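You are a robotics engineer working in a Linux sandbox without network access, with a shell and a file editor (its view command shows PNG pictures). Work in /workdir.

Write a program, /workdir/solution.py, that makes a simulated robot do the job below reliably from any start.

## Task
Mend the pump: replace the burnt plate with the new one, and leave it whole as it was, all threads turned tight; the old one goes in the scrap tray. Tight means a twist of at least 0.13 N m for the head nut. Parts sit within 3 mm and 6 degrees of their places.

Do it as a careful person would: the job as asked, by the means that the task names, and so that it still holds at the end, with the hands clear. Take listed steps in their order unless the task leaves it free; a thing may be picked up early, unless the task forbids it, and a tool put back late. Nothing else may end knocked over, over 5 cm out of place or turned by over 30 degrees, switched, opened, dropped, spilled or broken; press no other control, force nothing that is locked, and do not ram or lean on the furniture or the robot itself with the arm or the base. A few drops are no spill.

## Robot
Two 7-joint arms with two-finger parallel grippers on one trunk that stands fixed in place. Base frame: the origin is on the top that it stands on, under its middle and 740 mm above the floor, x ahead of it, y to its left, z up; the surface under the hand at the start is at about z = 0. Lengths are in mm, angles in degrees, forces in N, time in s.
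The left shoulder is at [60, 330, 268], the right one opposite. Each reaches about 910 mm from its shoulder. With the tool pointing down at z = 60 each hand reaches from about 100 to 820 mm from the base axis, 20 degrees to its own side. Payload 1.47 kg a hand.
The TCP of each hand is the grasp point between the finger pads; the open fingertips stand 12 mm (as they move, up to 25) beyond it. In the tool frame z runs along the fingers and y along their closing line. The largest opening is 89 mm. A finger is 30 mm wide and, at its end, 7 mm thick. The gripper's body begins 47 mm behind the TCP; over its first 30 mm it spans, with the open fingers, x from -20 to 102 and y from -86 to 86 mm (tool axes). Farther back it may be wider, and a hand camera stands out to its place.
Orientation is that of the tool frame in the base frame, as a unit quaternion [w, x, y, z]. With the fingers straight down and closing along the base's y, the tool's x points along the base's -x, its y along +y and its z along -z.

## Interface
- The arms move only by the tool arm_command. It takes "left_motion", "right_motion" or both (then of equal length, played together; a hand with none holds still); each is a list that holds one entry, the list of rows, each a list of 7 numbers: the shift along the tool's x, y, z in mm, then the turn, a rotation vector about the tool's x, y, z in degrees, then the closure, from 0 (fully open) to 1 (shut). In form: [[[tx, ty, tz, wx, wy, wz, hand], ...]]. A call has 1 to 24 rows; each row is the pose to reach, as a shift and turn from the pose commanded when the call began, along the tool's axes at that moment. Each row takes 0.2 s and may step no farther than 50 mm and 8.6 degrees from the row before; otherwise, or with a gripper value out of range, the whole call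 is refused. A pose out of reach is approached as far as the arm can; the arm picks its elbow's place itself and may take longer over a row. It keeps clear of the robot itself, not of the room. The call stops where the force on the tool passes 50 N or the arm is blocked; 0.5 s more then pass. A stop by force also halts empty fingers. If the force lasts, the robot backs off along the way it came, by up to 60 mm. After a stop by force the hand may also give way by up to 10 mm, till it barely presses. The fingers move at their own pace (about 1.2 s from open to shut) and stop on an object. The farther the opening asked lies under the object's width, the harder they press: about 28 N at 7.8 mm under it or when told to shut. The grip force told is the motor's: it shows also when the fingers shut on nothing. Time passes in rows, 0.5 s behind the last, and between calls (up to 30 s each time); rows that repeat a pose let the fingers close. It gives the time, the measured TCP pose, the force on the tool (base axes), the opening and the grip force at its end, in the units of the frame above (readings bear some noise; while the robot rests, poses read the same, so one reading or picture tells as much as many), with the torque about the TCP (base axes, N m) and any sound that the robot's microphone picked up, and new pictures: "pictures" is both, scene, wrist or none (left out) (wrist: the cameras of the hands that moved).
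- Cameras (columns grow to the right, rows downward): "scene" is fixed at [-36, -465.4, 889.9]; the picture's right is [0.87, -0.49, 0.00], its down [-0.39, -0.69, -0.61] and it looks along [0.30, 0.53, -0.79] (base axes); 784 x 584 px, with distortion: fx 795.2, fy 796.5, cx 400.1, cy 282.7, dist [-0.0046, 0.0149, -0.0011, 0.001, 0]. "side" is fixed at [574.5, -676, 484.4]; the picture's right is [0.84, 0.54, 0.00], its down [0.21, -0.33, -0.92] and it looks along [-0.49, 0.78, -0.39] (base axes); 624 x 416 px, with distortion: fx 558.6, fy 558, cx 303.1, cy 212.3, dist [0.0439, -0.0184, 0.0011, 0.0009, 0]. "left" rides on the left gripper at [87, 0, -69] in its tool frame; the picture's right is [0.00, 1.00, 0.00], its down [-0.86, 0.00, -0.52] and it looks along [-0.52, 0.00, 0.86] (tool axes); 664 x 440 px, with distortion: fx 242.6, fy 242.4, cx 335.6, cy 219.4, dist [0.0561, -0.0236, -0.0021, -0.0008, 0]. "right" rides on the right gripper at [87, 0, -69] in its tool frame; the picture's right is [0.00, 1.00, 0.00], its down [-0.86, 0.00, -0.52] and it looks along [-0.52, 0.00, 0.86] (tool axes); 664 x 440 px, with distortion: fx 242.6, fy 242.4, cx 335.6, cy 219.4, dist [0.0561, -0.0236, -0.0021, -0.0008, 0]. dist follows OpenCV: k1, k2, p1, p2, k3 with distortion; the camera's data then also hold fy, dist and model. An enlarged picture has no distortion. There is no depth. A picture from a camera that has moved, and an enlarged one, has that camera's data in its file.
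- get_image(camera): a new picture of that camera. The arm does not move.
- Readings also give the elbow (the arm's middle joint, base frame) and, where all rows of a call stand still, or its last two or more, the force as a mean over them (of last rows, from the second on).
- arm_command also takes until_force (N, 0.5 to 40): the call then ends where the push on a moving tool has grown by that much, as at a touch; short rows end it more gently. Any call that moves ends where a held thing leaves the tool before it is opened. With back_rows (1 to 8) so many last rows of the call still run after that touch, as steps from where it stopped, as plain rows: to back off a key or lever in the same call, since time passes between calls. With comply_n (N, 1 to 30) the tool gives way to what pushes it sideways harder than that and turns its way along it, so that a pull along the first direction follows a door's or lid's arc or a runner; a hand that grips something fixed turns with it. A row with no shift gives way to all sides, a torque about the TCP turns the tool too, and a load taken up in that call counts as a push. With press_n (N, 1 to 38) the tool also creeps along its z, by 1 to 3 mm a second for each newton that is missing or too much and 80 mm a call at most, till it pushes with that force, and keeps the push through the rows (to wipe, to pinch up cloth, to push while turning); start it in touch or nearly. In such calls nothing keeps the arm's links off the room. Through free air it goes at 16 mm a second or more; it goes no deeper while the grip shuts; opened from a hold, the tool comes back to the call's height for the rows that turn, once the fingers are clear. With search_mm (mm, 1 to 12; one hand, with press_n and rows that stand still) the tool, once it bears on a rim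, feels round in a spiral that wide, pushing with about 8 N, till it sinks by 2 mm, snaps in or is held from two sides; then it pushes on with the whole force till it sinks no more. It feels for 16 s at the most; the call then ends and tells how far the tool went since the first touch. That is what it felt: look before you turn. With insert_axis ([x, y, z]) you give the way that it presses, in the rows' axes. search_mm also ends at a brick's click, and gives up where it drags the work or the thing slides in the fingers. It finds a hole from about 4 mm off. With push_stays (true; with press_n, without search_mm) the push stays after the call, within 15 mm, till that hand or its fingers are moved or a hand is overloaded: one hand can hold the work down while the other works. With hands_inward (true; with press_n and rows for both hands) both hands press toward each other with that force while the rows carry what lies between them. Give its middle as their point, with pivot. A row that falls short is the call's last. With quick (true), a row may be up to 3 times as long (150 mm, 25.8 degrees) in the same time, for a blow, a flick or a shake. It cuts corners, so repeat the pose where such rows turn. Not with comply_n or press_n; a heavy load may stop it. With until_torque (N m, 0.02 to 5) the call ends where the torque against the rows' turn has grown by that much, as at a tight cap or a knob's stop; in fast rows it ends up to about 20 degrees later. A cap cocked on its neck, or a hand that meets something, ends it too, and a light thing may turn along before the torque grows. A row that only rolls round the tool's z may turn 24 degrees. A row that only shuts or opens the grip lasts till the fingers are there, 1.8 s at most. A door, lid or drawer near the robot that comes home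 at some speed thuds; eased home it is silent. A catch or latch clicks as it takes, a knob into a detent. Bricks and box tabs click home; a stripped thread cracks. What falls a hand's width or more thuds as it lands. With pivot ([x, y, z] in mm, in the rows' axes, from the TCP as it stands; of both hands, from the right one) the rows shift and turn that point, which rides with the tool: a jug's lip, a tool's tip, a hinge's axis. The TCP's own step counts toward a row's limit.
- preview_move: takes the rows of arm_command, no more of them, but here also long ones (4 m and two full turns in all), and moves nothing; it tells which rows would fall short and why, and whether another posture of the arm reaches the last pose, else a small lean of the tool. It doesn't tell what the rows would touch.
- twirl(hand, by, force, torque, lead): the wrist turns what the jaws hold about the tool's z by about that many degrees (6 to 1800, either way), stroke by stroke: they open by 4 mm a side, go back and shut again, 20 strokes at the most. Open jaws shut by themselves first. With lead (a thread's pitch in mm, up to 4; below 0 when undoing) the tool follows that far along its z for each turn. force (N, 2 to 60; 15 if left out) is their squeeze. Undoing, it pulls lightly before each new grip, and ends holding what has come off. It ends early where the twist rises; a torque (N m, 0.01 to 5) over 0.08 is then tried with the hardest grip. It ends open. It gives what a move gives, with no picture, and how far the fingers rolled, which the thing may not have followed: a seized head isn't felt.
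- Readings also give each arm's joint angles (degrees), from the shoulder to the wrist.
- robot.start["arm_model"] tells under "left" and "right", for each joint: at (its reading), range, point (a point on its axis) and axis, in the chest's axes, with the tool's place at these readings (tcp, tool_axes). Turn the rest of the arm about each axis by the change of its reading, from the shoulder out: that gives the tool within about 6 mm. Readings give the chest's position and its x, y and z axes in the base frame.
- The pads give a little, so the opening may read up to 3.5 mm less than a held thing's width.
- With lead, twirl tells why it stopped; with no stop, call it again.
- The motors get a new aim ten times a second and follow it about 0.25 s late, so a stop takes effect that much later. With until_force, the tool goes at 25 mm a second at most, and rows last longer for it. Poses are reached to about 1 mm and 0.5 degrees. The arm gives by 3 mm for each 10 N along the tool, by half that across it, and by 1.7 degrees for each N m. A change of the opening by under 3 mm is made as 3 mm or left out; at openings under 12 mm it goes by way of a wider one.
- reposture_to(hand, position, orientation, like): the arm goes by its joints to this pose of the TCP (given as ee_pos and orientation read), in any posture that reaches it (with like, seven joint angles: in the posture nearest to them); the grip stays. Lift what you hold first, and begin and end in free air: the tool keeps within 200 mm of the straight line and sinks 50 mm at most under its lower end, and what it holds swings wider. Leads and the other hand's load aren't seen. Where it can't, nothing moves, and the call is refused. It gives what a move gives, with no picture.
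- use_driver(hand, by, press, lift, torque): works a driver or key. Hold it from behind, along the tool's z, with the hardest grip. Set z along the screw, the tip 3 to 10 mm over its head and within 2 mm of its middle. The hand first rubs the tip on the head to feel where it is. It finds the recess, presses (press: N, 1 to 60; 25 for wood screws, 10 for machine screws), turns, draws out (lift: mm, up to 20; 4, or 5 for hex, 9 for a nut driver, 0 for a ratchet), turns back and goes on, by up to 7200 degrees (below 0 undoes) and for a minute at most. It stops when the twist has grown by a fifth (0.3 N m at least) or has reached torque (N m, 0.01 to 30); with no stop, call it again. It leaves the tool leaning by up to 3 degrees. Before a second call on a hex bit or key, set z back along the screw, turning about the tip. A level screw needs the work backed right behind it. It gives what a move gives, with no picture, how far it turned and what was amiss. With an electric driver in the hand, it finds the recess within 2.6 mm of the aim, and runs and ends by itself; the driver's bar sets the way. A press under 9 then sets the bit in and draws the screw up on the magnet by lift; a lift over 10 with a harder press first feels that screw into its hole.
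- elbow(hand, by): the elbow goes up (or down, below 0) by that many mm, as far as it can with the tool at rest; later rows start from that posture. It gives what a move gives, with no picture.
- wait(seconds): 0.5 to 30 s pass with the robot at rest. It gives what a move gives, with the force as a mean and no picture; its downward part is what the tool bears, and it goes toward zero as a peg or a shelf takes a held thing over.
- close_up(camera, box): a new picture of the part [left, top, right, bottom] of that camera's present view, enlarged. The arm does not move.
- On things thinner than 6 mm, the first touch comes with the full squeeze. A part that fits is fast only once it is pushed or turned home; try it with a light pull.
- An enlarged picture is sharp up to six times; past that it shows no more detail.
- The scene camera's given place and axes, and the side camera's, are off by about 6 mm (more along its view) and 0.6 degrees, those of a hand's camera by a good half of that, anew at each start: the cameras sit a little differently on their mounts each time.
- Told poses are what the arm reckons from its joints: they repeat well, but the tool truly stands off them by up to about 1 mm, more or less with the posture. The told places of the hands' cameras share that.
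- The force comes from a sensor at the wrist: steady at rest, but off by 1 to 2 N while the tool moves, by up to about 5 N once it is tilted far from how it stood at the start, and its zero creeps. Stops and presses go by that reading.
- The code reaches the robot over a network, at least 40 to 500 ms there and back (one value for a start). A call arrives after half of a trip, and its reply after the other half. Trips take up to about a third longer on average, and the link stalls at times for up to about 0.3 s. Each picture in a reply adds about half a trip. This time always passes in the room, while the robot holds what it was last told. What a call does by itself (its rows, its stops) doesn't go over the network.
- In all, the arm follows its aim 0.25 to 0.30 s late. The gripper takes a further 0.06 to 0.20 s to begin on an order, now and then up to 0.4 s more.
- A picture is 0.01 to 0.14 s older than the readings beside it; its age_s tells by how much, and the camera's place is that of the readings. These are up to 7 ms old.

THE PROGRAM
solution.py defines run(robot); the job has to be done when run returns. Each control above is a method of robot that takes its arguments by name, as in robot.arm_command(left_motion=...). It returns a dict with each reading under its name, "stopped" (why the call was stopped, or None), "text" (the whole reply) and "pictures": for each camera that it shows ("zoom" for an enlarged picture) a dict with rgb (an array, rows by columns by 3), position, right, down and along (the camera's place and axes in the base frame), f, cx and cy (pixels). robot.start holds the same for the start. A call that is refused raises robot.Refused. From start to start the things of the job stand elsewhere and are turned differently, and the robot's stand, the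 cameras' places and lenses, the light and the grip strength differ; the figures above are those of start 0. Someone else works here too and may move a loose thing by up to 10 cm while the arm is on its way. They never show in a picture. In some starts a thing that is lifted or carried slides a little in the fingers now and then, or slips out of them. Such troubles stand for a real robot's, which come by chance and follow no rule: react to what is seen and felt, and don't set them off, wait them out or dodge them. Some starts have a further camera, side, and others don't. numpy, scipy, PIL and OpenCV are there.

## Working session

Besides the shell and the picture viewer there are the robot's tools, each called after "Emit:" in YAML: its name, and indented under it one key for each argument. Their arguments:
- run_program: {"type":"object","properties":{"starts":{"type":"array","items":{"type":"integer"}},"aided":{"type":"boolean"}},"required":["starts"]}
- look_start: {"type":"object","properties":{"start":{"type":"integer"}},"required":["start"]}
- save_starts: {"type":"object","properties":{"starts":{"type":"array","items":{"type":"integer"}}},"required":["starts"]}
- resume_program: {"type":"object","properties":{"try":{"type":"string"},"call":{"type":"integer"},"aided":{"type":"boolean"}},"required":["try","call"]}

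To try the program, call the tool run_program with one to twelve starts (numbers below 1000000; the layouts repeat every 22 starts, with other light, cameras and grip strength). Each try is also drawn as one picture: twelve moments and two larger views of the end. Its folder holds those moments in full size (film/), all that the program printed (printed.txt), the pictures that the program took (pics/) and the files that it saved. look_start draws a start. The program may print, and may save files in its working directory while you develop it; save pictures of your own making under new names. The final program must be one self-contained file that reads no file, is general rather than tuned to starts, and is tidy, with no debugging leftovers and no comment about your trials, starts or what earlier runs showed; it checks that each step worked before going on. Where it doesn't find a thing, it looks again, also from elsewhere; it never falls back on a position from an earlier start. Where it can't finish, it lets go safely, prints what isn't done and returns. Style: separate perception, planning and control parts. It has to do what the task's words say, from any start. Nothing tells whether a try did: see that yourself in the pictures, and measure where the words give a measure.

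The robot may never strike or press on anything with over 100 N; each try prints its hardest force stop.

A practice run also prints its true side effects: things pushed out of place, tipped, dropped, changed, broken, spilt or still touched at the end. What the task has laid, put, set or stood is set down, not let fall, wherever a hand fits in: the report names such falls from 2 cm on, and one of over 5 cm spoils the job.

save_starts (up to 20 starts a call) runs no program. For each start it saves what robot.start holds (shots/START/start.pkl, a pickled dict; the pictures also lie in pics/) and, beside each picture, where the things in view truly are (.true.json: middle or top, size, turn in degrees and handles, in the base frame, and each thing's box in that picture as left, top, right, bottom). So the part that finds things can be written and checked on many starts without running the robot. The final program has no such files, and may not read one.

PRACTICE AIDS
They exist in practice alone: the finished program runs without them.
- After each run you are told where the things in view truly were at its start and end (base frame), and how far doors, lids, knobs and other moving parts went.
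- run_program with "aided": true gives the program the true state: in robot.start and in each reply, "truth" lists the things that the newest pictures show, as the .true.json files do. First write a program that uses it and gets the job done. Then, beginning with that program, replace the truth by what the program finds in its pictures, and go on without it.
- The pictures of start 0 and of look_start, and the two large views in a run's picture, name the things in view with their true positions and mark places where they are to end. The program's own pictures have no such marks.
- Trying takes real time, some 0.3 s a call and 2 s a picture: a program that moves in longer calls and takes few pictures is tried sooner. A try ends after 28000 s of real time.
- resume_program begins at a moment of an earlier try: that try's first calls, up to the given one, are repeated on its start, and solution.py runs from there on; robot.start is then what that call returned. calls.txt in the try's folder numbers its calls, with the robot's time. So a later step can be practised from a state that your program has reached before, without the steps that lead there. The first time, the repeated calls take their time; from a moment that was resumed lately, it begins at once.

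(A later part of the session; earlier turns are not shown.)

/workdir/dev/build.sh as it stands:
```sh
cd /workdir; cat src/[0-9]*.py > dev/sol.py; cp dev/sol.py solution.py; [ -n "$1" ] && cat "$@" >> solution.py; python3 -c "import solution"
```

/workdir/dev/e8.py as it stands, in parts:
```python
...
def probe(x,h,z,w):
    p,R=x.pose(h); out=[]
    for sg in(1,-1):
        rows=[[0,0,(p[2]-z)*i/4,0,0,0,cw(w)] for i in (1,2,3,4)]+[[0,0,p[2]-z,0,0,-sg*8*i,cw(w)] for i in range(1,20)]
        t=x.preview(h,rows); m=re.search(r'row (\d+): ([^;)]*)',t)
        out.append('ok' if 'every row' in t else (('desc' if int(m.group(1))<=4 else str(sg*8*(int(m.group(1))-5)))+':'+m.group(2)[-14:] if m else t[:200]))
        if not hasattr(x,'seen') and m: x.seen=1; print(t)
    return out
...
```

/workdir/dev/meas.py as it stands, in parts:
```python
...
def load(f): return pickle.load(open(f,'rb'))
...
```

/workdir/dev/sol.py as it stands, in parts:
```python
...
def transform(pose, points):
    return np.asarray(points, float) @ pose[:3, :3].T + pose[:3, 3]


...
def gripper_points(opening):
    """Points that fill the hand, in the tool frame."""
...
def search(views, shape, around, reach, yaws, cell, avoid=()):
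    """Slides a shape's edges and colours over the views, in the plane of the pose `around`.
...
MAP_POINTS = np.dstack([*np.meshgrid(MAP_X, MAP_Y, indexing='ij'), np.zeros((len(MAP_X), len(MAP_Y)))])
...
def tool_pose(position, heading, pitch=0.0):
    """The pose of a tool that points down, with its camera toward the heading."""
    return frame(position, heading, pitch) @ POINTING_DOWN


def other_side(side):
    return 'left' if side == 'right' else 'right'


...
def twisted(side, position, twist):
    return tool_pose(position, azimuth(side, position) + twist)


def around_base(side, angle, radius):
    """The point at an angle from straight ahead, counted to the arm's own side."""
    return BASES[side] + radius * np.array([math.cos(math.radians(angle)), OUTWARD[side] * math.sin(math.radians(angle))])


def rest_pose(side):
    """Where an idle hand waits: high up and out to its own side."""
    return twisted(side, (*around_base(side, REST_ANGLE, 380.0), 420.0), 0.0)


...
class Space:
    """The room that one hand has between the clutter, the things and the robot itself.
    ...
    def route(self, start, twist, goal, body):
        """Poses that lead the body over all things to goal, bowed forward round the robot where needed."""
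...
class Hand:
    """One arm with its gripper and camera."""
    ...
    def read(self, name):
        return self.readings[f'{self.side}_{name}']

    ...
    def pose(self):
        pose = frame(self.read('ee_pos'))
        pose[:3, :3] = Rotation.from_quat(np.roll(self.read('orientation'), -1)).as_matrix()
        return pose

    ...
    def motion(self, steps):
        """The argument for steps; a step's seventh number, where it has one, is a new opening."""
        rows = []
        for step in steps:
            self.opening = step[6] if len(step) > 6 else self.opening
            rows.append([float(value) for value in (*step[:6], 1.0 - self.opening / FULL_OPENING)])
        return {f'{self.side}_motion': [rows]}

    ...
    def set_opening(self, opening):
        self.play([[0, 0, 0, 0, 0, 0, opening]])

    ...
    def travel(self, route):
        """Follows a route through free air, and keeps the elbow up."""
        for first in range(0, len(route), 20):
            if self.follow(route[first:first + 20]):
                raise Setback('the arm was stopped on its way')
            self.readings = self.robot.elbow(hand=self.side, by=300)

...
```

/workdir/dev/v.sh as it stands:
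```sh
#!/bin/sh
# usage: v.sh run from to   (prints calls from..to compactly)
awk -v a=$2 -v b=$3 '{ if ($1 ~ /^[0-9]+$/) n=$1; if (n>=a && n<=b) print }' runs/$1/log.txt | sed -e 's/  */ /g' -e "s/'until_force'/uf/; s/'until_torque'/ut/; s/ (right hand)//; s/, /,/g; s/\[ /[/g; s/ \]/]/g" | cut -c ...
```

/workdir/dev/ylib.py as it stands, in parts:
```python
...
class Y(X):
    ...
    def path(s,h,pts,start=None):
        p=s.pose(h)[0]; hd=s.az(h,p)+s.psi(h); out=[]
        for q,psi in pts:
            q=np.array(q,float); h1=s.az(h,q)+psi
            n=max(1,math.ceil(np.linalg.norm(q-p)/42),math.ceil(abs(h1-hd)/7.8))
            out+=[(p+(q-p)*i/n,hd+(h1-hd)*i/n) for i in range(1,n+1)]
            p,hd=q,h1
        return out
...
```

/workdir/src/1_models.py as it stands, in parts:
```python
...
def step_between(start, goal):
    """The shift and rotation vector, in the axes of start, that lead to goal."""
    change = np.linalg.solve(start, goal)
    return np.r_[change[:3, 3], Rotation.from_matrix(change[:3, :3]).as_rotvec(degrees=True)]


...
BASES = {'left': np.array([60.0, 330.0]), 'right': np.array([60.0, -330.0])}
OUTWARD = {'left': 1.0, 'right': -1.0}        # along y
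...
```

```bash
cd /workdir && dev/v.sh 013_start5 612 660 250 | grep -v ' elb '
```

```text
612 arm r t1342 2 [-0.8 0.4 0.2 -0.3 -0.2 0.8 0.9] p [217.5,-267.5,155.8] hd 111.4 F [-1.4,-0.7,-0.9] T [-0.07,0.19,0.01] w 16.8 J7 -89 ez 419 ['stops so far: 1,the hardest at 50 N']
613 arm r t1348 24 [0. 0. 0.5 0. 0. 120. 0.9] {ut: 0.1} p [216.6,-267.3,155.0] hd -8.6 F [-5.8,4.9,-0.2] T [0.07,0.27,0.03] w 16.8 J7 5 ez 383 ['stops so far: 1,the hardest at 50 N']
614 arm r t1351 12 [0. 0. 0.2 0. 0. 59.6 0.9] {ut: 0.1} p [217.0,-266.8,154.8] hd -68.2 F [0.8,0.9,-0.8] T [-0.12,0.2,-0.1] w 16.8 J7 52 ez 338 ['stops so far: 1,the hardest at 50 N','stopped in row 12: the torque grew by the amount asked; the comman
615 arm r t1353 1 [0. 0. 0. 0. 0. 0. 0.7] p [217.0,-266.8,154.7] hd -68.2 F [1.3,0.5,-0.9] T [-0.09,0.19,0.0] w 28.4 J7 52 ez 338 ['stops so far: 1,the hardest at 50 N']
616 arm r t1354 2 [-0.1 0. -40. -0. -0. -0. 0.7] p [216.9,-266.9,195.1] hd -68.2 F [1.2,0.5,-1.4] T [-0.09,0.18,0.01] w 28.4 J7 52 ez 349 ['stops so far: 1,the hardest at 50 N']
>> tighten first nut
617 arm r t1359 24 [-76.7 -31. -14.3 -0.2 0.1 -100.7 0.7] p [217.1,-183.3,210.0] hd 32.9 F [1.2,0.4,-0.9] T [-0.07,0.18,0.01] w 28.4 J7 -16 ez 444 ['stops so far: 1,the hardest at 50 N']
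618 arm r t1361 4 [5.5 -8.2 -0.2 0.1 0.1 -12. 0.7] p [217.3,-173.8,209.4] hd 44.9 F [1.1,0.3,-0.9] T [-0.05,0.17,0.01] w 28.4 J7 -25 ez 453 ['stops so far: 1,the hardest at 50 N']
620 arm r t1364 5 [0. 0. -0. 0. 0. -120. 0.7] p [217.5,-174.2,209.5] hd 164.8 F [1.4,0.5,-1.1] T [-0.08,0.2,0.01] w 28.4 J7 -109 ez 479 ['stops so far: 1,the hardest at 50 N']
621 arm r t1365 1 [0.3 0.7 29.3 0.1 -0.2 -0. 0.7] p [217.3,-173.1,180.0] hd 164.8 F [1.4,0.4,-0.4] T [-0.07,0.21,0.0] w 28.4 J7 -109 ez 484 ['stops so far: 1,the hardest at 50 N']
622 arm r t1367 3 [-0. -0.2 24.8 -0.2 0.1 -0. 0.7] {uf: 8.0} p [217.3,-173.8,155.5] hd 164.8 F [1.2,0.2,-0.9] T [-0.04,0.17,0.01] w 28.4 J7 -109 ez 487 ['stops so far: 1,the hardest at 50 N']
623 arm r t1368 2 [0. 0. -0. 0. 0. -0.3 0.7] p [217.1,-173.8,155.6] hd 164.8 F [1.1,0.2,-1.0] T [-0.04,0.16,0.01] w 28.4 J7 -109 ez 487 ['stops so far: 1,the hardest at 50 N']
624 arm r t1370 2 [-0.1 0.4 0.4 0.5 0.1 -0.4 0.9] p [217.6,-172.9,155.6] hd 165.3 F [0.7,-1.3,-0.8] T [0.02,0.09,-0.02] w 16.8 J7 -109 ez 490 ['stops so far: 1,the hardest at 50 N']
625 arm r t1371 24 [0. 0. 0.5 0. 0. 120. 0.9] {ut: 0.25} p [217.7,-173.0,155.5] hd 158.4 F [0.6,0.1,-0.6] T [-0.1,0.09,-0.21] w 17.2 J7 -104 ez 492 ['stops so far: 1,the hardest at 50 N','stopped in row 3: the torque grew by the amount asked; the com
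626 arm r t1372 1 [0. 0. 0. 0. 0. 0. 0.7] p [217.6,-173.0,155.5] hd 159.0 F [0.9,0.4,-1.1] T [-0.08,0.14,0.01] w 28.4 J7 -104 ez 492 ['stops so far: 1,the hardest at 50 N']
627 arm r t1373 2 [-0.2 -0.2 -40. 0. 0. -0. 0.7] p [217.2,-173.5,195.7] hd 159.0 F [1.3,0.6,-1.3] T [-0.09,0.2,0.0] w 28.4 J7 -104 ez 482 ['stops so far: 1,the hardest at 50 N']
>> tighten second nut
628 arm r t1379 24 [-64.6 -43.2 -10.2 0.2 0.3 97.4 0.7] p [262.6,-236.6,206.6] hd 61.8 F [0.9,0.7,-1.0] T [-0.13,0.14,0.01] w 28.4 J7 -37 ez 487 ['stops so far: 1,the hardest at 50 N']
629 arm r t1382 12 [-17.2 32.9 -3.7 -0.1 0.2 46.2 0.7] p [283.5,-267.0,210.3] hd 15.2 F [1.1,0.7,-1.3] T [-0.12,0.17,0.01] w 28.4 J7 -3 ez 494 ['stops so far: 1,the hardest at 50 N']
631 arm r t1385 6 [0. 0. -0. 0. 0. -120.5 0.7] p [283.7,-267.3,210.2] hd 136.1 F [1.1,0.6,-0.9] T [-0.1,0.17,0.02] w 28.4 J7 -103 ez 479 ['stops so far: 1,the hardest at 50 N']
632 arm r t1386 1 [0.3 -0.1 30. -0. 0.3 0.4 0.7] p [283.1,-266.8,180.1] hd 135.3 F [1.0,0.5,-0.9] T [-0.08,0.16,0.01] w 28.4 J7 -102 ez 484 ['stops so far: 1,the hardest at 50 N']
633 arm r t1388 3 [-0.7 -0.1 24.9 0. -0.3 -0.3 0.7] {uf: 8.0} p [283.2,-267.6,155.2] hd 135.8 F [1.0,0.3,-1.0] T [-0.06,0.16,0.02] w 28.4 J7 -103 ez 489 ['stops so far: 1,the hardest at 50 N']
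634 arm r t1389 2 [0. 0. -0. 0. 0. -2.4 0.7] p [283.2,-267.7,155.2] hd 138.2 F [1.1,0.5,-1.2] T [-0.08,0.17,0.01] w 28.4 J7 -104 ez 488 ['stops so far: 1,the hardest at 50 N']
635 arm r t1391 2 [0.1 0.5 -0. 0.2 0.4 -0.1 0.9] p [283.6,-267.3,155.3] hd 138.5 F [-0.9,-1.3,-0.4] T [-0.18,0.19,-0.03] w 17.2 J7 -105 ez 491 ['stops so far: 1,the hardest at 50 N']
636 arm r t1392 24 [0. 0. 0.5 0. 0. 120. 0.9] {ut: 0.25} p [283.6,-267.4,155.3] hd 131.2 F [1.1,0.4,-0.9] T [-0.09,0.18,-0.26] w 17.2 J7 -99 ez 493 ['stops so far: 1,the hardest at 50 N','stopped in row 3: the torque grew by the amount asked; the com
637 arm r t1393 1 [0. 0. 0. 0. 0. 0. 0.7] p [283.6,-267.4,155.3] hd 131.8 F [1.2,0.6,-0.9] T [-0.1,0.17,0.01] w 28.4 J7 -100 ez 493 ['stops so far: 1,the hardest at 50 N']
638 arm r t1394 2 [0.1 -0.1 -40. 0. -0. -0. 0.7] p [283.5,-266.6,195.3] hd 131.8 F [1.3,0.1,-1.1] T [-0.03,0.2,0.01] w 28.4 J7 -100 ez 484 ['stops so far: 1,the hardest at 50 N']
>> tighten third nut
639 arm r t1399 19 [69.7 62.1 -14.4 -0.1 -0. 96.8 0.7] p [283.8,-173.8,209.5] hd 35.2 F [1.2,0.3,-1.0] T [-0.06,0.18,0.0] w 28.4 J7 -7 ez 525 ['stops so far: 1,the hardest at 50 N']
641 arm r t1402 5 [0. 0. -0. 0. 0. -119.7 0.7] p [283.5,-173.8,209.3] hd 155.0 F [1.1,0.2,-1.0] T [-0.03,0.16,0.01] w 28.4 J7 -111 ez 523 ['stops so far: 1,the hardest at 50 N']
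642 arm r t1403 1 [0.3 0.5 29.5 -0.1 -0.1 -0. 0.7] p [283.6,-174.0,179.8] hd 154.8 F [1.3,0.5,-0.9] T [-0.08,0.2,0.01] w 28.4 J7 -111 ez 528 ['stops so far: 1,the hardest at 50 N']
643 arm r t1405 3 [0.5 0.6 25. -0.1 -0.1 -0.2 0.7] {uf: 8.0} p [282.7,-172.8,155.2] hd 154.8 F [1.0,0.2,-1.0] T [-0.05,0.16,0.02] w 28.4 J7 -111 ez 533 ['stops so far: 1,the hardest at 50 N']
644 arm r t1406 3 [0. 0. 0. 0. 0. 38.4 0.7] p [282.7,-173.0,155.2] hd 116.5 F [1.0,0.5,-1.1] T [-0.08,0.16,0.01] w 28.4 J7 -77 ez 536 ['stops so far: 1,the hardest at 50 N']
645 arm r t1408 2 [-0.5 0.4 0.4 0.3 -0. 0.2 0.9] p [283.7,-173.4,154.3] hd 116.2 F [0.5,0.4,-0.3] T [-0.23,0.31,0.02] w 16.8 J7 -77 ez 537 ['stops so far: 1,the hardest at 50 N']
646 arm r t1409 24 [0. 0. 0.5 0. 0. 120. 0.9] {ut: 0.25} p [283.6,-173.3,154.3] hd 107.7 F [0.9,0.4,-1.1] T [-0.12,0.15,-0.16] w 16.8 J7 -69 ez 537 ['stops so far: 1,the hardest at 50 N','stopped in row 3: the torque grew by the amount asked; the com
647 arm r t1411 1 [0. 0. 0. 0. 0. 0. 0.7] p [283.6,-173.3,154.2] hd 107.8 F [1.2,0.5,-1.1] T [-0.09,0.17,0.01] w 28.4 J7 -70 ez 537 ['stops so far: 1,the hardest at 50 N']
648 arm r t1412 2 [-0. -0.1 -40. -0. -0. -0. 0.7] p [283.2,-173.7,194.7] hd 107.8 F [1.3,0.7,-1.4] T [-0.12,0.19,0.01] w 28.4 J7 -70 ez 529 ['stops so far: 1,the hardest at 50 N']
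>> tighten fourth nut
649 arm r t1416 16 [-69.2 -91.2 -15.3 0.1 0.1 86.1 0.7] p [217.9,-267.6,210.3] hd 21.7 F [1.3,0.4,-1.2] T [-0.07,0.21,0.0] w 28.4 J7 -7 ez 420 ['stops so far: 1,the hardest at 50 N']
651 arm r t1418 4 [0. 0. -0. 0. 0. -89.8 0.7] p [218.0,-267.8,210.0] hd 111.8 F [1.0,0.7,-1.2] T [-0.12,0.16,0.01] w 28.4 J7 -75 ez 410 ['stops so far: 1,the hardest at 50 N']
652 arm r t1420 1 [0.4 -0.3 29.8 -0.1 -0.3 0.1 0.7] p [217.5,-267.0,180.3] hd 111.5 F [0.6,0.6,-1.0] T [-0.1,0.11,0.01] w 28.4 J7 -74 ez 409 ['stops so far: 1,the hardest at 50 N']
653 arm r t1421 3 [-0.2 -0. 25.1 -0.3 0.4 -0.2 0.7] {uf: 8.0} p [217.8,-267.0,155.1] hd 111.5 F [1.1,0.7,-0.9] T [-0.12,0.16,0.01] w 28.4 J7 -75 ez 406 ['stops so far: 1,the hardest at 50 N']
654 arm r t1422 2 [0. 0. -0. 0. 0. -0.3 0.7] p [217.8,-266.9,155.2] hd 112.0 F [1.2,0.7,-1.0] T [-0.12,0.18,0.01] w 28.4 J7 -75 ez 406 ['stops so far: 1,the hardest at 50 N']
655 arm r t1424 2 [-0.4 -0.5 -0. 0.2 0.1 0.3 0.9] p [217.5,-267.9,155.2] hd 112.2 F [2.3,1.6,-1.1] T [-0.08,0.07,0.08] w 16.8 J7 -76 ez 405 ['stops so far: 1,the hardest at 50 N']
656 arm r t1425 24 [0. 0. 0.5 0. 0. 120. 0.9] {ut: 0.25} p [217.4,-268.0,155.2] hd 103.8 F [1.2,0.4,-0.8] T [-0.05,0.14,-0.25] w 16.8 J7 -69 ez 408 ['stops so far: 1,the hardest at 50 N','stopped in row 3: the torque grew by the amount asked; the com
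657 arm r t1427 1 [0. 0. 0. 0. 0. 0. 0.7] p [217.4,-267.9,155.1] hd 104.4 F [0.9,0.4,-0.8] T [-0.07,0.13,0.02] w 28.4 J7 -70 ez 408 ['stops so far: 1,the hardest at 50 N']
658 arm r t1428 2 [0.2 0. -40. -0. -0. 0. 0.7] p [217.4,-267.0,195.2] hd 104.4 F [1.0,0.4,-1.0] T [-0.07,0.15,0.01] w 28.4 J7 -69 ez 409 ['stops so far: 1,the hardest at 50 N']
>> inspect
659 arm r t1432 14 [33.2 29.1 -39.6 -0.2 -0.3 74.4 0.7] p [237.4,-228.9,234.7] hd 29.8 F [0.8,0.2,-1.1] T [-0.05,0.12,0.01] w 28.4 J7 -8 ez 463 ['stops so far: 1,the hardest at 50 N']
 # 661 rest PUMP exp [250.4 -220.35 0. 90.12 0.] diff [-0.51 -0.38 0.12 -0.07 0. 0.01] [0.77] TRUE [250.0,-221.0,133.0] -90.0 0
>> leave
```

```bash
cd /workdir && cat > dev/v.py <<'EOF'
#!/usr/bin/env python3
"""v.py run from to [width]: compact log lines. v.py run s : setbacks with their call numbers"""
import sys,re
run=sys.argv[1]; n=0
lines=open(f'/workdir/runs/{run}/log.txt').read().split('\n')
def short(l):
    l=re.sub(r"'stops so far[^']*',? ?",'',l); l=re.sub(r'; the commanded pose[^\'"]*','',l); l=l.replace('[]','')
    l=re.sub(r' +',' ',l).replace("'until_force'",'uf').replace("'until_torque'",'ut').replace(' (right hand)','').replace(' (left hand)','').replace(', ',',').replace('[ ','[').replace(' ]',']')
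    l=l.replace('the force on the tool changed by as much as was asked','touch').replace('the torque grew by the amount asked','torque').replace('-0. ','0 ').replace('0. ','0 ').replace('stopped in row','STOP')
    if '-T' not in sys.argv: l=re.sub(r' T \[[^\]]*,([^\],]*)\]',r' Tz \1',l); l=re.sub(r' J7 -?\d+','',l)
    return l
for l in lines:
    m=re.match(r'(\d+) ',l)
    if m: n=int(m.group(1))
    if sys.argv[2]=='s':
        if l.startswith('!!') and 'in carry' not in l or 'REFUSED' in l or 'passed its limit' in l or 'blocked' in l or 'left the tool' in l or 'sound' in l or l.startswith(('>> find_again','>> recover','Traceback')): print(n,short(l)[-150:])
    elif int(sys.argv[2])<=n<=int(sys.argv[3]) and ' elb ' not in l and 'every row' not in l and not l.startswith(('>> grasp','>> carry')):
        print(short(l)[:int(sys.argv[4]) if len(sys.argv)>4 and sys.argv[4].isdigit() else 200])
EOF
chmod +x dev/v.py; rm dev/v.sh; for s in 0 7 8; do echo == $s; dev/v.py 013_start$s s | head -8; done
```

```text
== 0
306 !! SETBACK in put_in_tray the arm fell short of a pose
308 !! SETBACK in put_in_tray the arm fell short of a pose
310 !! SETBACK in put_in_tray the arm fell short of a pose
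312 !! SETBACK in put_in_tray the arm fell short of a pose
314 !! SETBACK in put_in_tray the arm fell short of a pose
316 !! SETBACK in put_in_tray the arm fell short of a pose
318 !! SETBACK in put_in_tray the arm fell short of a pose
320 !! SETBACK in put_in_tray the arm fell short of a pose
== 7
356  [0.1 -0.6 -107.2 0 0 0 0.5] {uf: 18.0} p [321.3,-644.3,59.0] hd -76.4 F [0.9,-0.2,-0.5] Tz 0.0 w 42.8 ez 554 ['STOP 4: the held thing left the tool']
356 >> find_again new plate
394 !! SETBACK in fit it has slid in the fingers
== 8
356 >> find_again new plate
```

```bash
cd /workdir && dev/v.py 013_start0 298 309; echo; dev/v.py 013_start7 349 368;  dev/v.py 013_start7 386 399; echo; dev/v.py 013_start8 346 366
```

```text
 # 299 rest BURNT_PLATE exp [200.2 -69.77 80 89.91 0.] diff [0.11 -0.17 0.01 -0.02 -0.01 0.02] [0.73] TRUE [200.0,-70.0,85.0] -90.0 0
301 arm r t611 1 [0.3 -0.1 0 -0.4 0.6 -0.1 0.2] p [201.0,-69.5,212.6] hd 89.8 F [-0.2,-0.2,-0.2] Tz 0.03 w 71.7 ez 539 
302 arm r t616 11 [-0.3 -1.7 108.2 0.6 -0.1 -0.1 0.2] {uf: 8.0} p [198.7,-69.4,104.0] hd 89.8 F [-0.1,-0.2,-0.3] Tz 0.04 w 71.7 ez 559 
303 arm r t618 1 [0 0 0 0 0 0 0.5] p [198.8,-69.4,104.4] hd 89.8 F [-0.5,0.4,-0.4] Tz 0.1 w 51.9 ez 559 
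304 arm r t623 11 [-0.2 -0.5 -107.5 0 0 0 0.5] {uf: 18.0} p [199.3,-70.2,212.5] hd 89.8 F [-0.1,-0.1,-5.9] Tz 0.03 w 51.9 ez 539 
 # 305 held BURNT_PLATE exp [199.2 -70.23 188.16 89.84 0.26] diff [-0.27 0.09 -0.93 -0.22 -0.68 0.01] [0.96,0.97,0.63] TRUE [199.0,-71.0,192.0] -90.0 0
>> put_in_tray burnt plate
306 arm r t629 20 [342.1 21.6 75.1 0.1 -0.6 11.9 0.5] p [219.7,259.7,143.2] hd 79.0 F [-0.2,-0.3,-6.0] Tz 0.02 w 51.9 ez 489 ['right hand out of reach,approached as far as the arm can: row 19 (row 19:
!! SETBACK in put_in_tray the arm fell short of a pose
!! SETBACK in carry the arm fell short of a pose
 # 307 held BURNT_PLATE exp [219.51 259.27 117.94 78.98 0.33] diff [-0.36 -0.4 0.39 -0.09 -0.03 0.07] [0.95,0.94,0.76] TRUE [220.0,259.0,123.0] -101.0 0
>> put_in_tray burnt plate
308 arm r t632 3 [12.6 -0.8 6.7 0.3 -0.3 1. 0.5] p [219.8,259.5,143.4] hd 79.0 F [-0.2,-0.1,-5.9] Tz 0.03 w 51.9 ez 489 ['right hand out of reach,approached as far as the arm can: row 2 (row 2: the ar
!! SETBACK in put_in_tray the arm fell short of a pose
!! SETBACK in carry the arm fell short of a pose
 # 309 held BURNT_PLATE exp [219.93 258.64 118.53 79.05 0.41] diff [0.07 0.09 -0.08 -0.01 0.04 -0.] [0.95,0.95,0.72] TRUE [220.0,259.0,123.0] -101.0 0
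>> put_in_tray burnt plate

349 arm r t787 3 [-1.9 -8.3 -0.3 -0.4 0.2 -1.8 0.2] p [320.2,-645.4,132.1] hd -76.2 F [1.2,-0.1,-0.6] Tz -0.01 w 71.5 ez 564 
 # 351 rest NEW_PLATE exp [320.57 -644.28 0 103.85 0.] diff [-0.2 0.29 0.41 -0.06 -0.08 -0.02] [0.89] TRUE [321.0,-645.0,5.0] 104.0 0
353 arm r t791 1 [-0.9 -0.3 0 0.2 -0.1 0 0.2] p [319.7,-644.5,131.9] hd -76.2 F [0.9,-0.4,-0.5] Tz 0.0 w 71.5 ez 564 
354 arm r t796 11 [-0.3 -0.9 107.6 0.2 -0.1 0 0.2] {uf: 8.0} p [320.5,-644.0,24.7] hd -76.4 F [0.9,-0.2,-0.4] Tz 0.01 w 71.5 ez 544 
355 arm r t798 1 [0 0 0 0 0 0 0.5] p [320.7,-643.3,24.7] hd -76.2 F [1.5,-0.8,-0.5] Tz 0.03 w 52.0 ez 544 
356 arm r t800 11 [0.1 -0.6 -107.2 0 0 0 0.5] {uf: 18.0} p [321.3,-644.3,59.0] hd -76.4 F [0.9,-0.2,-0.5] Tz 0.0 w 42.8 ez 554 ['STOP 4: the held thing left the tool']
!! SETBACK in carry the new plate has slipped out
>> find_again new plate
357 arm r t804 14 [0.2 -1.7 -271. -0.2 -0.2 -76.4 0.] p [321.6,-644.1,330.0] hd 0.1 F [1.3,-0.3,-0.5] Tz 0.0 w 88.3 ez 565 
 # search NEW_PLATE [321.44 -644.28 0 103.65 0.] 0.91
 # 360 rest NEW_PLATE exp [321.44 -644.28 0 103.65 0.] diff [-0.47 0.82 1.16 0.13 -0.14 -1.18] [0.84] TRUE [321.0,-645.0,5.0] 103.0 0
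<< grasp 0.5 ('right',array([0 ,0 ,24.34,180 ,180.]))
361 arm r t811 15 [-1.9 1.7 198. -0.3 0 77.5 0.2] p [319.2,-646.0,132.2] hd -77.3 F [0.9,-0.2,-0.7] Tz -0.01 w 71.5 ez 564 
 # 363 rest NEW_PLATE exp [320.49 -644.96 0 102.47 0.] diff [-0.5 -0.87 0.31 0 -0.08 0.02] [0.9] TRUE [321.0,-645.0,5.0] 103.0 0
365 arm r t814 1 [-0.4 -2.3 0 0.2 0 0.3 0.2] p [321.3,-645.1,132.3] hd -77.7 F [1.1,-0.5,-1.1] Tz -0.01 w 71.5 ez 564 
366 arm r t820 11 [0.1 -0.4 108. 0.2 0 -0.1 0.2] {uf: 8.0} p [321.8,-645.5,23.9] hd -77.7 F [0.7,-0.5,-0.4] Tz -0.01 w 71.5 ez 543 
367 arm r t821 1 [0 0 0 0 0 0 0.5] p [321.6,-645.5,24.2] hd -77.7 F [-0.4,-0.5,-0.1] Tz -0.02 w 52.0 ez 543 
368 arm r t827 11 [0 0.3 -107.7 0 0 0 0.5] {uf: 18.0} p [321.1,-644.7,131.3] hd -77.7 F [1.0,-0.4,-5.9] Tz -0.02 w 52.0 ez 564 
 # 369 held NEW_PLATE exp [321.03 -644.71 106.96 102.34 0.16] diff [-0.24 -0.22 0.24 -0.23 -0.17 -0.44] [0.99,0.99,0.77] TRUE [321.0,-645.0,112.0] 102.0 0
>> fit new plate
387 arm r t864 1 [-0.5 -0.2 0 0.1 -0.4 -0.1 0.2] p [335.8,-215.2,136.9] hd 90.6 F [1.3,-0.1,-0.6] Tz -0.01 w 71.5 ez 553 
388 arm r t870 11 [0.1 -1. 108. 0.2 0 0.4 0.2] {uf: 8.0} p [333.6,-215.5,28.8] hd 90.1 F [1.2,-0.3,-0.8] Tz -0.02 w 71.5 ez 565 
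389 arm r t871 1 [0 0 0 0 0 0 0.5] p [334.4,-215.5,29.5] hd 90.2 F [1.0,-1.0,2.2] Tz 0.01 w 52.0 ez 565 
390 arm r t876 11 [-0.5 -0.2 -107. 0 0 0 0.5] {uf: 18.0} p [334.2,-215.3,136.8] hd 90.1 F [1.1,-0.3,-4.6] Tz -0.01 w 52.0 ez 553 
 # 391 held HEAD exp [334.16 -215.42 107.86 -89.92 0.26] diff [-0.98 -0.09 -0.96 -0.04 0.21 -0.26] [0.77,0.77,0.4] TRUE [334.0,-215.0,123.0] 90.0 0
>> fit cylinder head
392 arm r t884 24 [-171.8 -91.1 -65.8 0.4 0.1 116.3 0.5] p [243.7,-387.1,202.9] hd -26.0 F [0.9,-0.1,-4.9] Tz -0.02 w 52.0 ez 454 
393 arm r t887 12 [-3.6 92.8 -24.9 0.2 0.4 64.2 0.5] p [200.1,-469.2,227.4] hd -90.5 F [1.3,-0.4,-4.7] Tz -0.02 w 52.0 ez 458 
 # 395 held HEAD exp [200.08 -469.99 197.3 89.09 0.06] diff [0.33 -0.22 -5.94 0.02 -0.21 -0.13] [0.87,0.87,0.4] TRUE [200.0,-470.0,208.0] -91.0 0
!! SETBACK in fit it has slid in the fingers
!! SETBACK in carry it has slid in the fingers
 # 396 held HEAD exp [200.31 -469.67 191.37 88.96 0.16] diff [-0.01 0.02 0.01 0.01 0.05 -0.] [0.89,0.88,0.89] TRUE [200.0,-470.0,208.0] -91.0 0
>> fit cylinder head
397 arm r t894 3 [0.2 0.3 -6.2 0 0.1 -0.5 0.5] p [200.0,-469.1,232.9] hd -90.2 F [1.2,-0.4,-4.5] Tz -0.02 w 52.0 ez 459 
 # 399 held HEAD exp [199.9 -469.77 197.58 89.45 0.12] diff [0.28 0.21 0.05 0.02 -0.07 0.04] [0.89,0.88,0.88] TRUE [200.0,-470.0,214.0] -90.0 0

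346 arm r t684 12 [-171.4 100.5 43.6 -0.1 0.2 13.7 0.2] p [346.0,-384.6,132.0] hd 65.9 F [0.0,0.1,0.4] Tz 0.01 w 71.6 ez 545 
 # 348 rest NEW_PLATE exp [346. -384. 0 66. 0.] diff [0.42 3.41 0.44 0.1 0.15 0.34] [0.98] TRUE [344.0,-382.0,5.0] -114.0 0
350 arm r t687 1 [0.7 -3.4 0 0.1 -0.2 -0.4 0.2] p [343.2,-382.2,132.3] hd 66.4 F [0.3,-0.3,0.5] Tz 0.0 w 71.6 ez 549 
351 arm r t692 11 [0.3 -0.2 108. 0.1 0.3 0.1 0.2] {uf: 8.0} p [343.8,-382.0,27.5] hd 66.4 F [0.5,-0.1,2.1] Tz 0.01 w 72.1 ez 565 ["STOP 11: touch's line,as far along as the tool got"]
352 arm r t694 4 [-0.6 -0.8 -104.4 -0.1 -0.1 0.1 0.2] p [342.1,-382.1,132.0] hd 66.4 F [0.4,0.0,0.6] Tz -0.01 w 71.6 ez 548 
!! SETBACK in carry the hand met something on its way down
<< grasp 3.5 ('right',array([6. ,0 ,24.34,180 ,180.]))
353 arm r t699 20 [4.5 0.7 0.1 -0.1 -0.1 131.6 0.2] p [344.6,-378.5,131.4] hd -65.5 F [0.4,-0.1,0.3] Tz 0.01 w 71.6 ez 549 
355 arm r t702 8 [-1. -1.4 -0.4 0.2 0 48.3 0.2] p [345.0,-377.0,131.4] hd -113.8 F [0.6,0.0,0.5] Tz 0.0 w 71.6 ez 545 
 # 357 rest NEW_PLATE exp [343. -382.38 0 66.34 0.] diff None [0.13] TRUE [279.0,-422.0,5.0] -116.0 0
>> find_again new plate
358 arm r t708 19 [5.7 -0.8 -198.4 -0.1 -0.1 -113.7 0.2] p [343.1,-382.6,330.1] hd -0.1 F [0.6,-0.6,0.4] Tz 0.0 w 71.6 ez 528 
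 # search NEW_PLATE [277.81 -421.51 0 61.34 0.] 0.87
 # 361 rest NEW_PLATE exp [277.81 -421.51 0 61.34 0.] diff [-0.64 -0.23 0.52 0.18 0.12 2.18] [0.77] TRUE [279.0,-422.0,5.0] -116.0 0
<< grasp 1.2 ('right',array([0 ,0 ,24.34,0 ,180.]))
362 arm r t714 13 [-65.1 39.9 145.8 -0.1 0.1 -63.7 0.2] p [278.3,-422.2,184.6] hd 63.9 F [0.3,-0.4,0.5] Tz 0.0 w 71.6 ez 460 
 # 364 rest NEW_PLATE exp [277.54 -422.23 0 63.52 0.] diff [1.1 -0.48 0.54 0.02 0.09 0.07] [0.95] TRUE [279.0,-422.0,5.0] -116.0 0
366 arm r t716 1 [0.6 -0.3 0 0.2 0 0.2 0.2] p [277.7,-421.4,184.8] hd 63.8 F [0.4,-0.1,-0.1] Tz 0.01 w 71.6 ez 495 
```

```bash
cd /workdir && grep -m1 "out of reach" runs/013_start0/log.txt | cut -c180-700; grep -n "^30[67] \|^ *30[67]" runs/013_start0/calls.txt | cut -c1-400; dev/v.py 013_start7 400 412; dev/v.py 013_start8 350 352 -T; grep -h "^real" runs/013*/log.txt
```

```text
each, approached as far as the arm can: row 19 (row 19: the arm would meet the other arm; short by 14.0 mm and 1.0 degrees)']
306:306 629.0 s arm_command
307:307 629.1 s close_up
401 arm r t898 1 [0.4 -0.3 0 0 0.2 0 0.5] p [200.0,-470.0,233.0] hd -90.1 F [1.1,-0.1,-4.7] Tz 0.0 w 52.0 ez 457 
402 arm r t901 6 [-0.8 0.2 56.7 -0.2 -0.3 0.1 0.5] {uf: 8.0} p [199.5,-469.3,176.2] hd -90.1 F [0.7,-0.4,-4.6] Tz -0.01 w 52.0 ez 460 
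403 arm r t904 8 [0.3 -0.4 10.9 0 0.3 0.1 0.5] {uf: 4.0} p [199.8,-469.4,165.6] hd -90.2 F [1.1,-0.5,-4.8] Tz -0.01 w 52.0 ez 461 
404 arm r t906 4 [0 -0.4 32.8 0.4 -0.2 0 0.5] {uf: 8.0} p [200.1,-469.7,132.6] hd -90.2 F [1.4,-0.1,-4.3] Tz -0.01 w 52.0 ez 471 
405 arm r t908 10 [-0.2 0.2 13.8 -0.1 -0.1 0 0.5] {uf: 4.0} p [199.8,-469.6,125.3] hd -90.2 F [1.5,-0.7,-3.2] Tz -0.02 w 52.0 ez 474 ["STOP 8: touch's line,as far along as the tool got"]
406 arm r t910 1 [0 0 0 0 0 0 0.2] p [199.9,-469.7,125.3] hd -90.2 F [1.2,-0.6,-0.5] Tz 0.0 w 71.5 ez 474 
407 arm r t912 4 [-0.1 0 -108.1 0 0 0 0.2] p [200.0,-469.2,233.2] hd -90.0 F [1.2,-0.4,-0.7] Tz -0.02 w 71.5 ez 458 
 # 408 rest HEAD exp [200.03 -469.96 90 89.5 0.] diff [-0.04 0.02 -0.19 0 0.03 0.01] [0.88] TRUE [200.0,-470.0,106.0] -90.0 0
<< grasp 0.4 ('right',array([0 ,0 ,30.63,180 ,180.]))
409 arm r t917 15 [224.2 45.3 95.2 0 -0.1 -60 0.4] p [154.6,-693.9,138.3] hd -29.9 F [1.0,-0.3,-0.4] Tz 0.0 w 53.6 ez 561 
 # 411 rest SHROUD exp [154.84 -693.49 0 149.98 0.] diff [0.01 0.04 -0.15 -0.08 -0.04 -0.01] [0.98] TRUE [155.0,-694.0,11.0] -29.0 0
350 arm r t687 1 [0.7 -3.4 0 0.1 -0.2 -0.4 0.2] p [343.2,-382.2,132.3] hd 66.4 F [0.3,-0.3,0.5] T [0.06,0.03,0.0] w 71.6 J7 -70 ez 549 
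351 arm r t692 11 [0.3 -0.2 108. 0.1 0.3 0.1 0.2] {uf: 8.0} p [343.8,-382.0,27.5] hd 66.4 F [0.5,-0.1,2.1] T [0.03,0.12,0.01] w 72.1 J7 -73 ez 565 ["STOP 11: touch's line,as far along as the tool got"
352 arm r t694 4 [-0.6 -0.8 -104.4 -0.1 -0.1 0.1 0.2] p [342.1,-382.1,132.0] hd 66.4 F [0.4,0.0,0.6] T [0.03,0.05,-0.01] w 71.6 J7 -70 ez 548 
!! SETBACK in carry the hand met something on its way down
<< grasp 3.5 ('right',array([6. ,0 ,24.34,180 ,180.]))
real 670.9124836921692
real 1325.3613975048065
real 1411.8186085224152
real 1320.3051590919495
```

```bash
cd /workdir && cat > dev/e10.py <<'EOF'

import re, pickle
def run(robot):
    H={s:Hand(robot,s) for s in BASES}
    out=[]
    def move(h,goal):
        sp=Space(h.side,np.zeros(MAP_POINTS.shape[:2],np.float32),[])
        h.travel(sp.route(h.pose,h.twist,goal,h.body))
    for idle,main in (('left','right'),('right','left')):
        h=H[main]; o=OUTWARD[idle]
        for ang,r,z in ((120,380,420),(150,380,420),(90,480,420))[:3 if idle=='left' else 1]:
            move(H[idle],twisted(idle,(*around_base(idle,ang,r),z),0.0))
            move(h,twisted(main,(300,0,330),0.0)); h.set_opening(72)
            for zz in (28,135):
              for d in (-75,-50,-20,5):
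                for hd in (20,65,110,155,-25,-70):
                    P=lambda rad: tool_pose((*around_base(idle,d,rad),zz),hd*o)
                    a=P(270); b=P(80)
                    mid=tool_pose((*a[:2,3],250),hd*o)
                    t=robot.preview_move(**h.motion([step_between(h.pose,p) for p in (mid,a,b)]))['text']
                    out.append((idle,ang,r,zz,d,hd,t))
            pickle.dump(out,open('out.pkl','wb'))
        move(H[idle],twisted(idle,(300,o*200,400),0.0)) if False else None
        if idle=='left':
            move(h,rest_pose('right'))
    print(out[0],out[7])
EOF
sh dev/build.sh dev/e10.py
```

```text
(no output)
```

Emit:
run_program:
  starts: [0]
  aided: true

```text
start 0: the program ran to its end; ended at 125 s after 231 calls; force stops 0; side effects: none; picture: runs/014_start0/film.png
truly, at the start (base frame, mm): new plate middle [184.0, -221.0, 5.0], turned -135.0 degrees; finned cylinder head middle [200.0, -70.0, 106.0], turned -90.0 degrees; red air shroud middle [200.0, -70.0, 133.0], turned -90.0 degrees; head nut middle [167.0, -23.0, 133.0], turned -90.0 degrees; head nut middle [233.0, -23.0, 133.0], turned -90.0 degrees; head nut middle [167.0, -117.0, 133.0], turned -90.0 degrees; head nut middle [233.0, -117.0, 133.0], turned -90.0 degrees; burnt plate middle [200.0, -70.0, 85.0], turned -90.0 degrees; scrap top [213.0, 283.0, 4.0], turned -104.0 degrees; pump leaflet middle [468.0, 98.0, 133.0], turned -78.0 degrees
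truly, at the end (base frame, mm): new plate middle [184.0, -221.0, 5.0], turned -135.0 degrees; finned cylinder head middle [200.0, -70.0, 106.0], turned -90.0 degrees; red air shroud middle [200.0, -70.0, 133.0], turned -90.0 degrees; head nut middle [167.0, -23.0, 133.0], turned -90.0 degrees; head nut middle [233.0, -23.0, 133.0], turned -90.0 degrees; head nut middle [167.0, -117.0, 133.0], turned -90.0 degrees; head nut middle [233.0, -117.0, 133.0], turned -90.0 degrees; burnt plate middle [200.0, -70.0, 85.0], turned -90.0 degrees; scrap top [213.0, 283.0, 4.0], turned -104.0 degrees; pump leaflet middle [468.0, 98.0, 133.0], turned -78.0 degrees; scrap tray middle [213.0, 283.0, 11.0], turned -104.0 degrees
('left', 120, 380, 28, -75, 20, "right hand would fall short: row 3 (row 3: the arm would meet the robot's body; short by 73.0 mm and 0.0 degrees; no clear posture reaches the last pose from here)") ('left', 120, 380, 28, -50, 65, "right hand would fall short: row 3 (row 3: the arm would meet the robot's body; short by 62.0 mm and 0.0 degrees; no clear posture reaches the last pose from here)")
```

```bash
cd /workdir && cat > dev/t11.py <<'EOF'
import pickle,re,sys
sys.path.insert(0,'/workdir/dev')
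from sol import *
out=pickle.load(open('/workdir/runs/014_start0/out.pkl','rb'))
from collections import defaultdict
tab=defaultdict(list)
for idle,ang,r,zz,d,hd,t in out:
    m=re.search(r'row (\d): (.*?); short by ([\d.]+) mm',t)
    main=other_side(idle)
    if not m: s='   ok    '
    elif m.group(1)!='3': s='  r'+m.group(1)+' '+m.group(2)[-4:]
    else:
        rad=80+float(m.group(3)); p=tool_pose((*around_base(idle,d,rad),zz),hd*OUTWARD[idle])
        pts=transform(p,gripper_points(72))
        g=np.linalg.norm(pts[:,:2]-BASES[idle],axis=1).min()
        s=f'{rad:4.0f}{"b" if "body" in m.group(2) else "a" if "other" in m.group(2) else "?"}{g:4.0f}'
    tab[idle,ang,r,zz,d].append(s)
for k,v in tab.items(): print(k,'|'.join(v))
EOF
python3 dev/t11.py
```

```text
('left', 120, 380, 28, -75)  153b  74| 128b  67| 172b  59| 131b  70| 131b  70| 119b  62
('left', 120, 380, 28, -50)  156b  77| 142b  66| 171b  65| 157b  60| 122b  63| 125b  65
('left', 120, 380, 28, -20)  162a 107| 165b  86| 162a  98| 179b  66| 162a 104| 162a  98
('left', 120, 380, 28, 5)   r1 ched|  r1 ched|  r1 ched|  r1 ched|  r1 ched|  r1 ched
('left', 120, 380, 135, -75)  153a  74| 138a  74| 174a  61| 138a  76| 138a  76| 138a  80
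('left', 120, 380, 135, -50)  162a  83| 162a  85| 162a  57| 162a  64| 162a 103| 162a 102
('left', 120, 380, 135, -20)  178a 123| 179a 100| 179a 114| 202a  89| 178a 120| 178a 113
('left', 120, 380, 135, 5)   r1 ched|  r1 ched|  r1 ched|  r1 ched|  r1 ched|  r1 ched
('left', 150, 380, 28, -75)  153b  74| 129b  68| 172b  59| 131b  70| 131b  70| 119b  62
('left', 150, 380, 28, -50)  156b  77| 141b  65| 171b  65| 157b  60| 122b  63| 125b  65
('left', 150, 380, 28, -20)  141a  86| 165b  86| 141a  79| 179b  66| 142a  84| 142a  79
('left', 150, 380, 28, 5)   r1 ched|  r1 ched|  r1 ched|  r1 ched|  r1 ched|  r1 ched
('left', 150, 380, 135, -75)  151a  72| 144a  78| 173a  60| 144a  81| 144a  81| 144a  86
('left', 150, 380, 135, -50)  150a  71| 150a  74| 162a  57| 157a  60| 150a  91| 150a  90
('left', 150, 380, 135, -20)  176a 121| 176a  97| 176a 111| 176a  63| 176a 118| 177a 112
('left', 150, 380, 135, 5)   r1 ched|  r1 ched|  r1 ched|  r1 ched|  r1 ched|  r1 ched
('left', 90, 480, 28, -75)  151b  72| 128b  67| 171b  58| 131b  70| 131b  70| 119b  62
('left', 90, 480, 28, -50)  156b  77| 141b  65| 171b  65| 157b  60| 123a  64| 123a  63
('left', 90, 480, 28, -20)  168a 113| 168a  89| 168a 103| 179b  66| 168a 110| 168a 103
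('left', 90, 480, 28, 5)   r1 ched|  r1 ched|  r1 ched|  r1 ched|  r1 ched|  r1 ched
('left', 90, 480, 135, -75)  151a  72| 136a  72| 172a  59| 120a  61| 114a  56| 122a  65
('left', 90, 480, 135, -50)  138a  59| 147a  71| 181a  75| 157a  60| 136a  77| 147a  87
('left', 90, 480, 135, -20)  177a 122| 184a 105| 174a 109| 218a 105| 187a 129| 181a 116
('left', 90, 480, 135, 5)   r1 ched|  r1 ched|  r1 ched|  r1 ched|  r1 ched|  r1 ched
('right', 120, 380, 28, -75)  153b  74| 128b  67| 172b  59| 131b  70| 131b  70| 119b  62
('right', 120, 380, 28, -50)  156b  77| 141b  65| 171b  65| 157b  60| 135a  76| 135a  75
('right', 120, 380, 28, -20)  176a 121| 176a  97| 176a 111| 179a  66| 175a 117| 175a 110
('right', 120, 380, 28, 5)   r1 ched|  r1 ched|  r1 ched|  r1 ched|  r1 ched|  r1 ched
('right', 120, 380, 135, -75)  151a  72| 151a  82| 172a  59| 151a  88| 151a  88| 151a  93
('right', 120, 380, 135, -50)  175a  96| 175a  98| 185a  78| 175a  75| 175a 116| 175a 115
('right', 120, 380, 135, -20)  179a 124| 193a 114| 179a 114| 221a 108| 187a 129| 181a 116
('right', 120, 380, 135, 5)   r1 ched|  r1 ched|  r1 ched|  r1 ched|  r1 ched|  r1 ched
```

```bash
cd /workdir && ls runs/013_start5/pics | head -70 | tr '\n' ' '; cat runs/013_start5/pics/347*.json 2>/dev/null | head -c 600; cat tools/mont.py
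```

```text
000_left.json 000_left.png 000_right.json 000_right.png 000_scene.json 000_scene.png 000_side.json 000_side.png 006_left.json 006_left.png 010_left.json 010_left.png 014_left.json 014_left.png 025_right.json 025_right.png 029_right.json 029_right.png 033_right.json 033_right.png 045_zoom.json 045_zoom.png 046_right.json 046_right.png 050_zoom.json 050_zoom.png 051_right.json 051_right.png 055_zoom.json 055_zoom.png 056_right.json 056_right.png 060_zoom.json 060_zoom.png 114_zoom.json 114_zoom.png 119_zoom.json 119_zoom.png 127_zoom.json 127_zoom.png 130_zoom.json 130_zoom.png 176_zoom.json 176_zoom.png 180_zoom.json 180_zoom.png 187_zoom.json 187_zoom.png 190_zoom.json 190_zoom.png 238_zoom.json 238_zoom.png 243_zoom.json 243_zoom.png 251_zoom.json 251_zoom.png 254_zoom.json 254_zoom.png 313_zoom.json 313_zoom.png 318_zoom.json 318_zoom.png 325_zoom.json 325_zoom.png 329_zoom.json 329_zoom.png 336_zoom.json 336_zoom.png 340_zoom.json 340_zoom.png {"position": [445.2, -430.4, 207.8], "right": [-0.8637, -0.5039, 0.0091], "down": [-0.4266, 0.7406, 0.5192], "along": [-0.2683, 0.4445, -0.8546], "f": 567.9, "cx": 328.5, "cy": 333.7, "age_s": 0.04}import sys
from PIL import Image, ImageDraw
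out,cols,w=sys.argv[1],int(sys.argv[2]),int(sys.argv[3]); fs=sys.argv[4:]
ims=[Image.open(f).convert('RGB') for f in fs]
ims=[i.resize((w,int(i.height*w/i.width)),Image.LANCZOS) for i in ims]
h=max(i.height for i in ims); rows=(len(ims)+cols-1)//cols
W=Image.new('RGB',(w*cols,h*rows))
for j,i in enumerate(ims):
    ImageDraw.Draw(i).text((3,3),'/'.join(fs[j].split('/')[-3:]),fill=(0,255,0))
    W.paste(i,((j%cols)*w,(j//cols)*h))
W.save(out)
```

```bash
cd /workdir && ls runs/013_start5/pics/*zoom.png | sed -n '22,30p' | tr '\n' ' '; python3 tools/mont.py view/a.png 3 500 $(ls runs/013_start5/pics/*zoom.png | sed -n '28,36p')
```

```text
runs/013_start5/pics/340_zoom.png runs/013_start5/pics/347_zoom.png runs/013_start5/pics/352_zoom.png runs/013_start5/pics/358_zoom.png runs/013_start5/pics/361_zoom.png runs/013_start5/pics/369_zoom.png runs/013_start5/pics/372_zoom.png runs/013_start5/pics/378_zoom.png runs/013_start5/pics/383_zoom.png 
```

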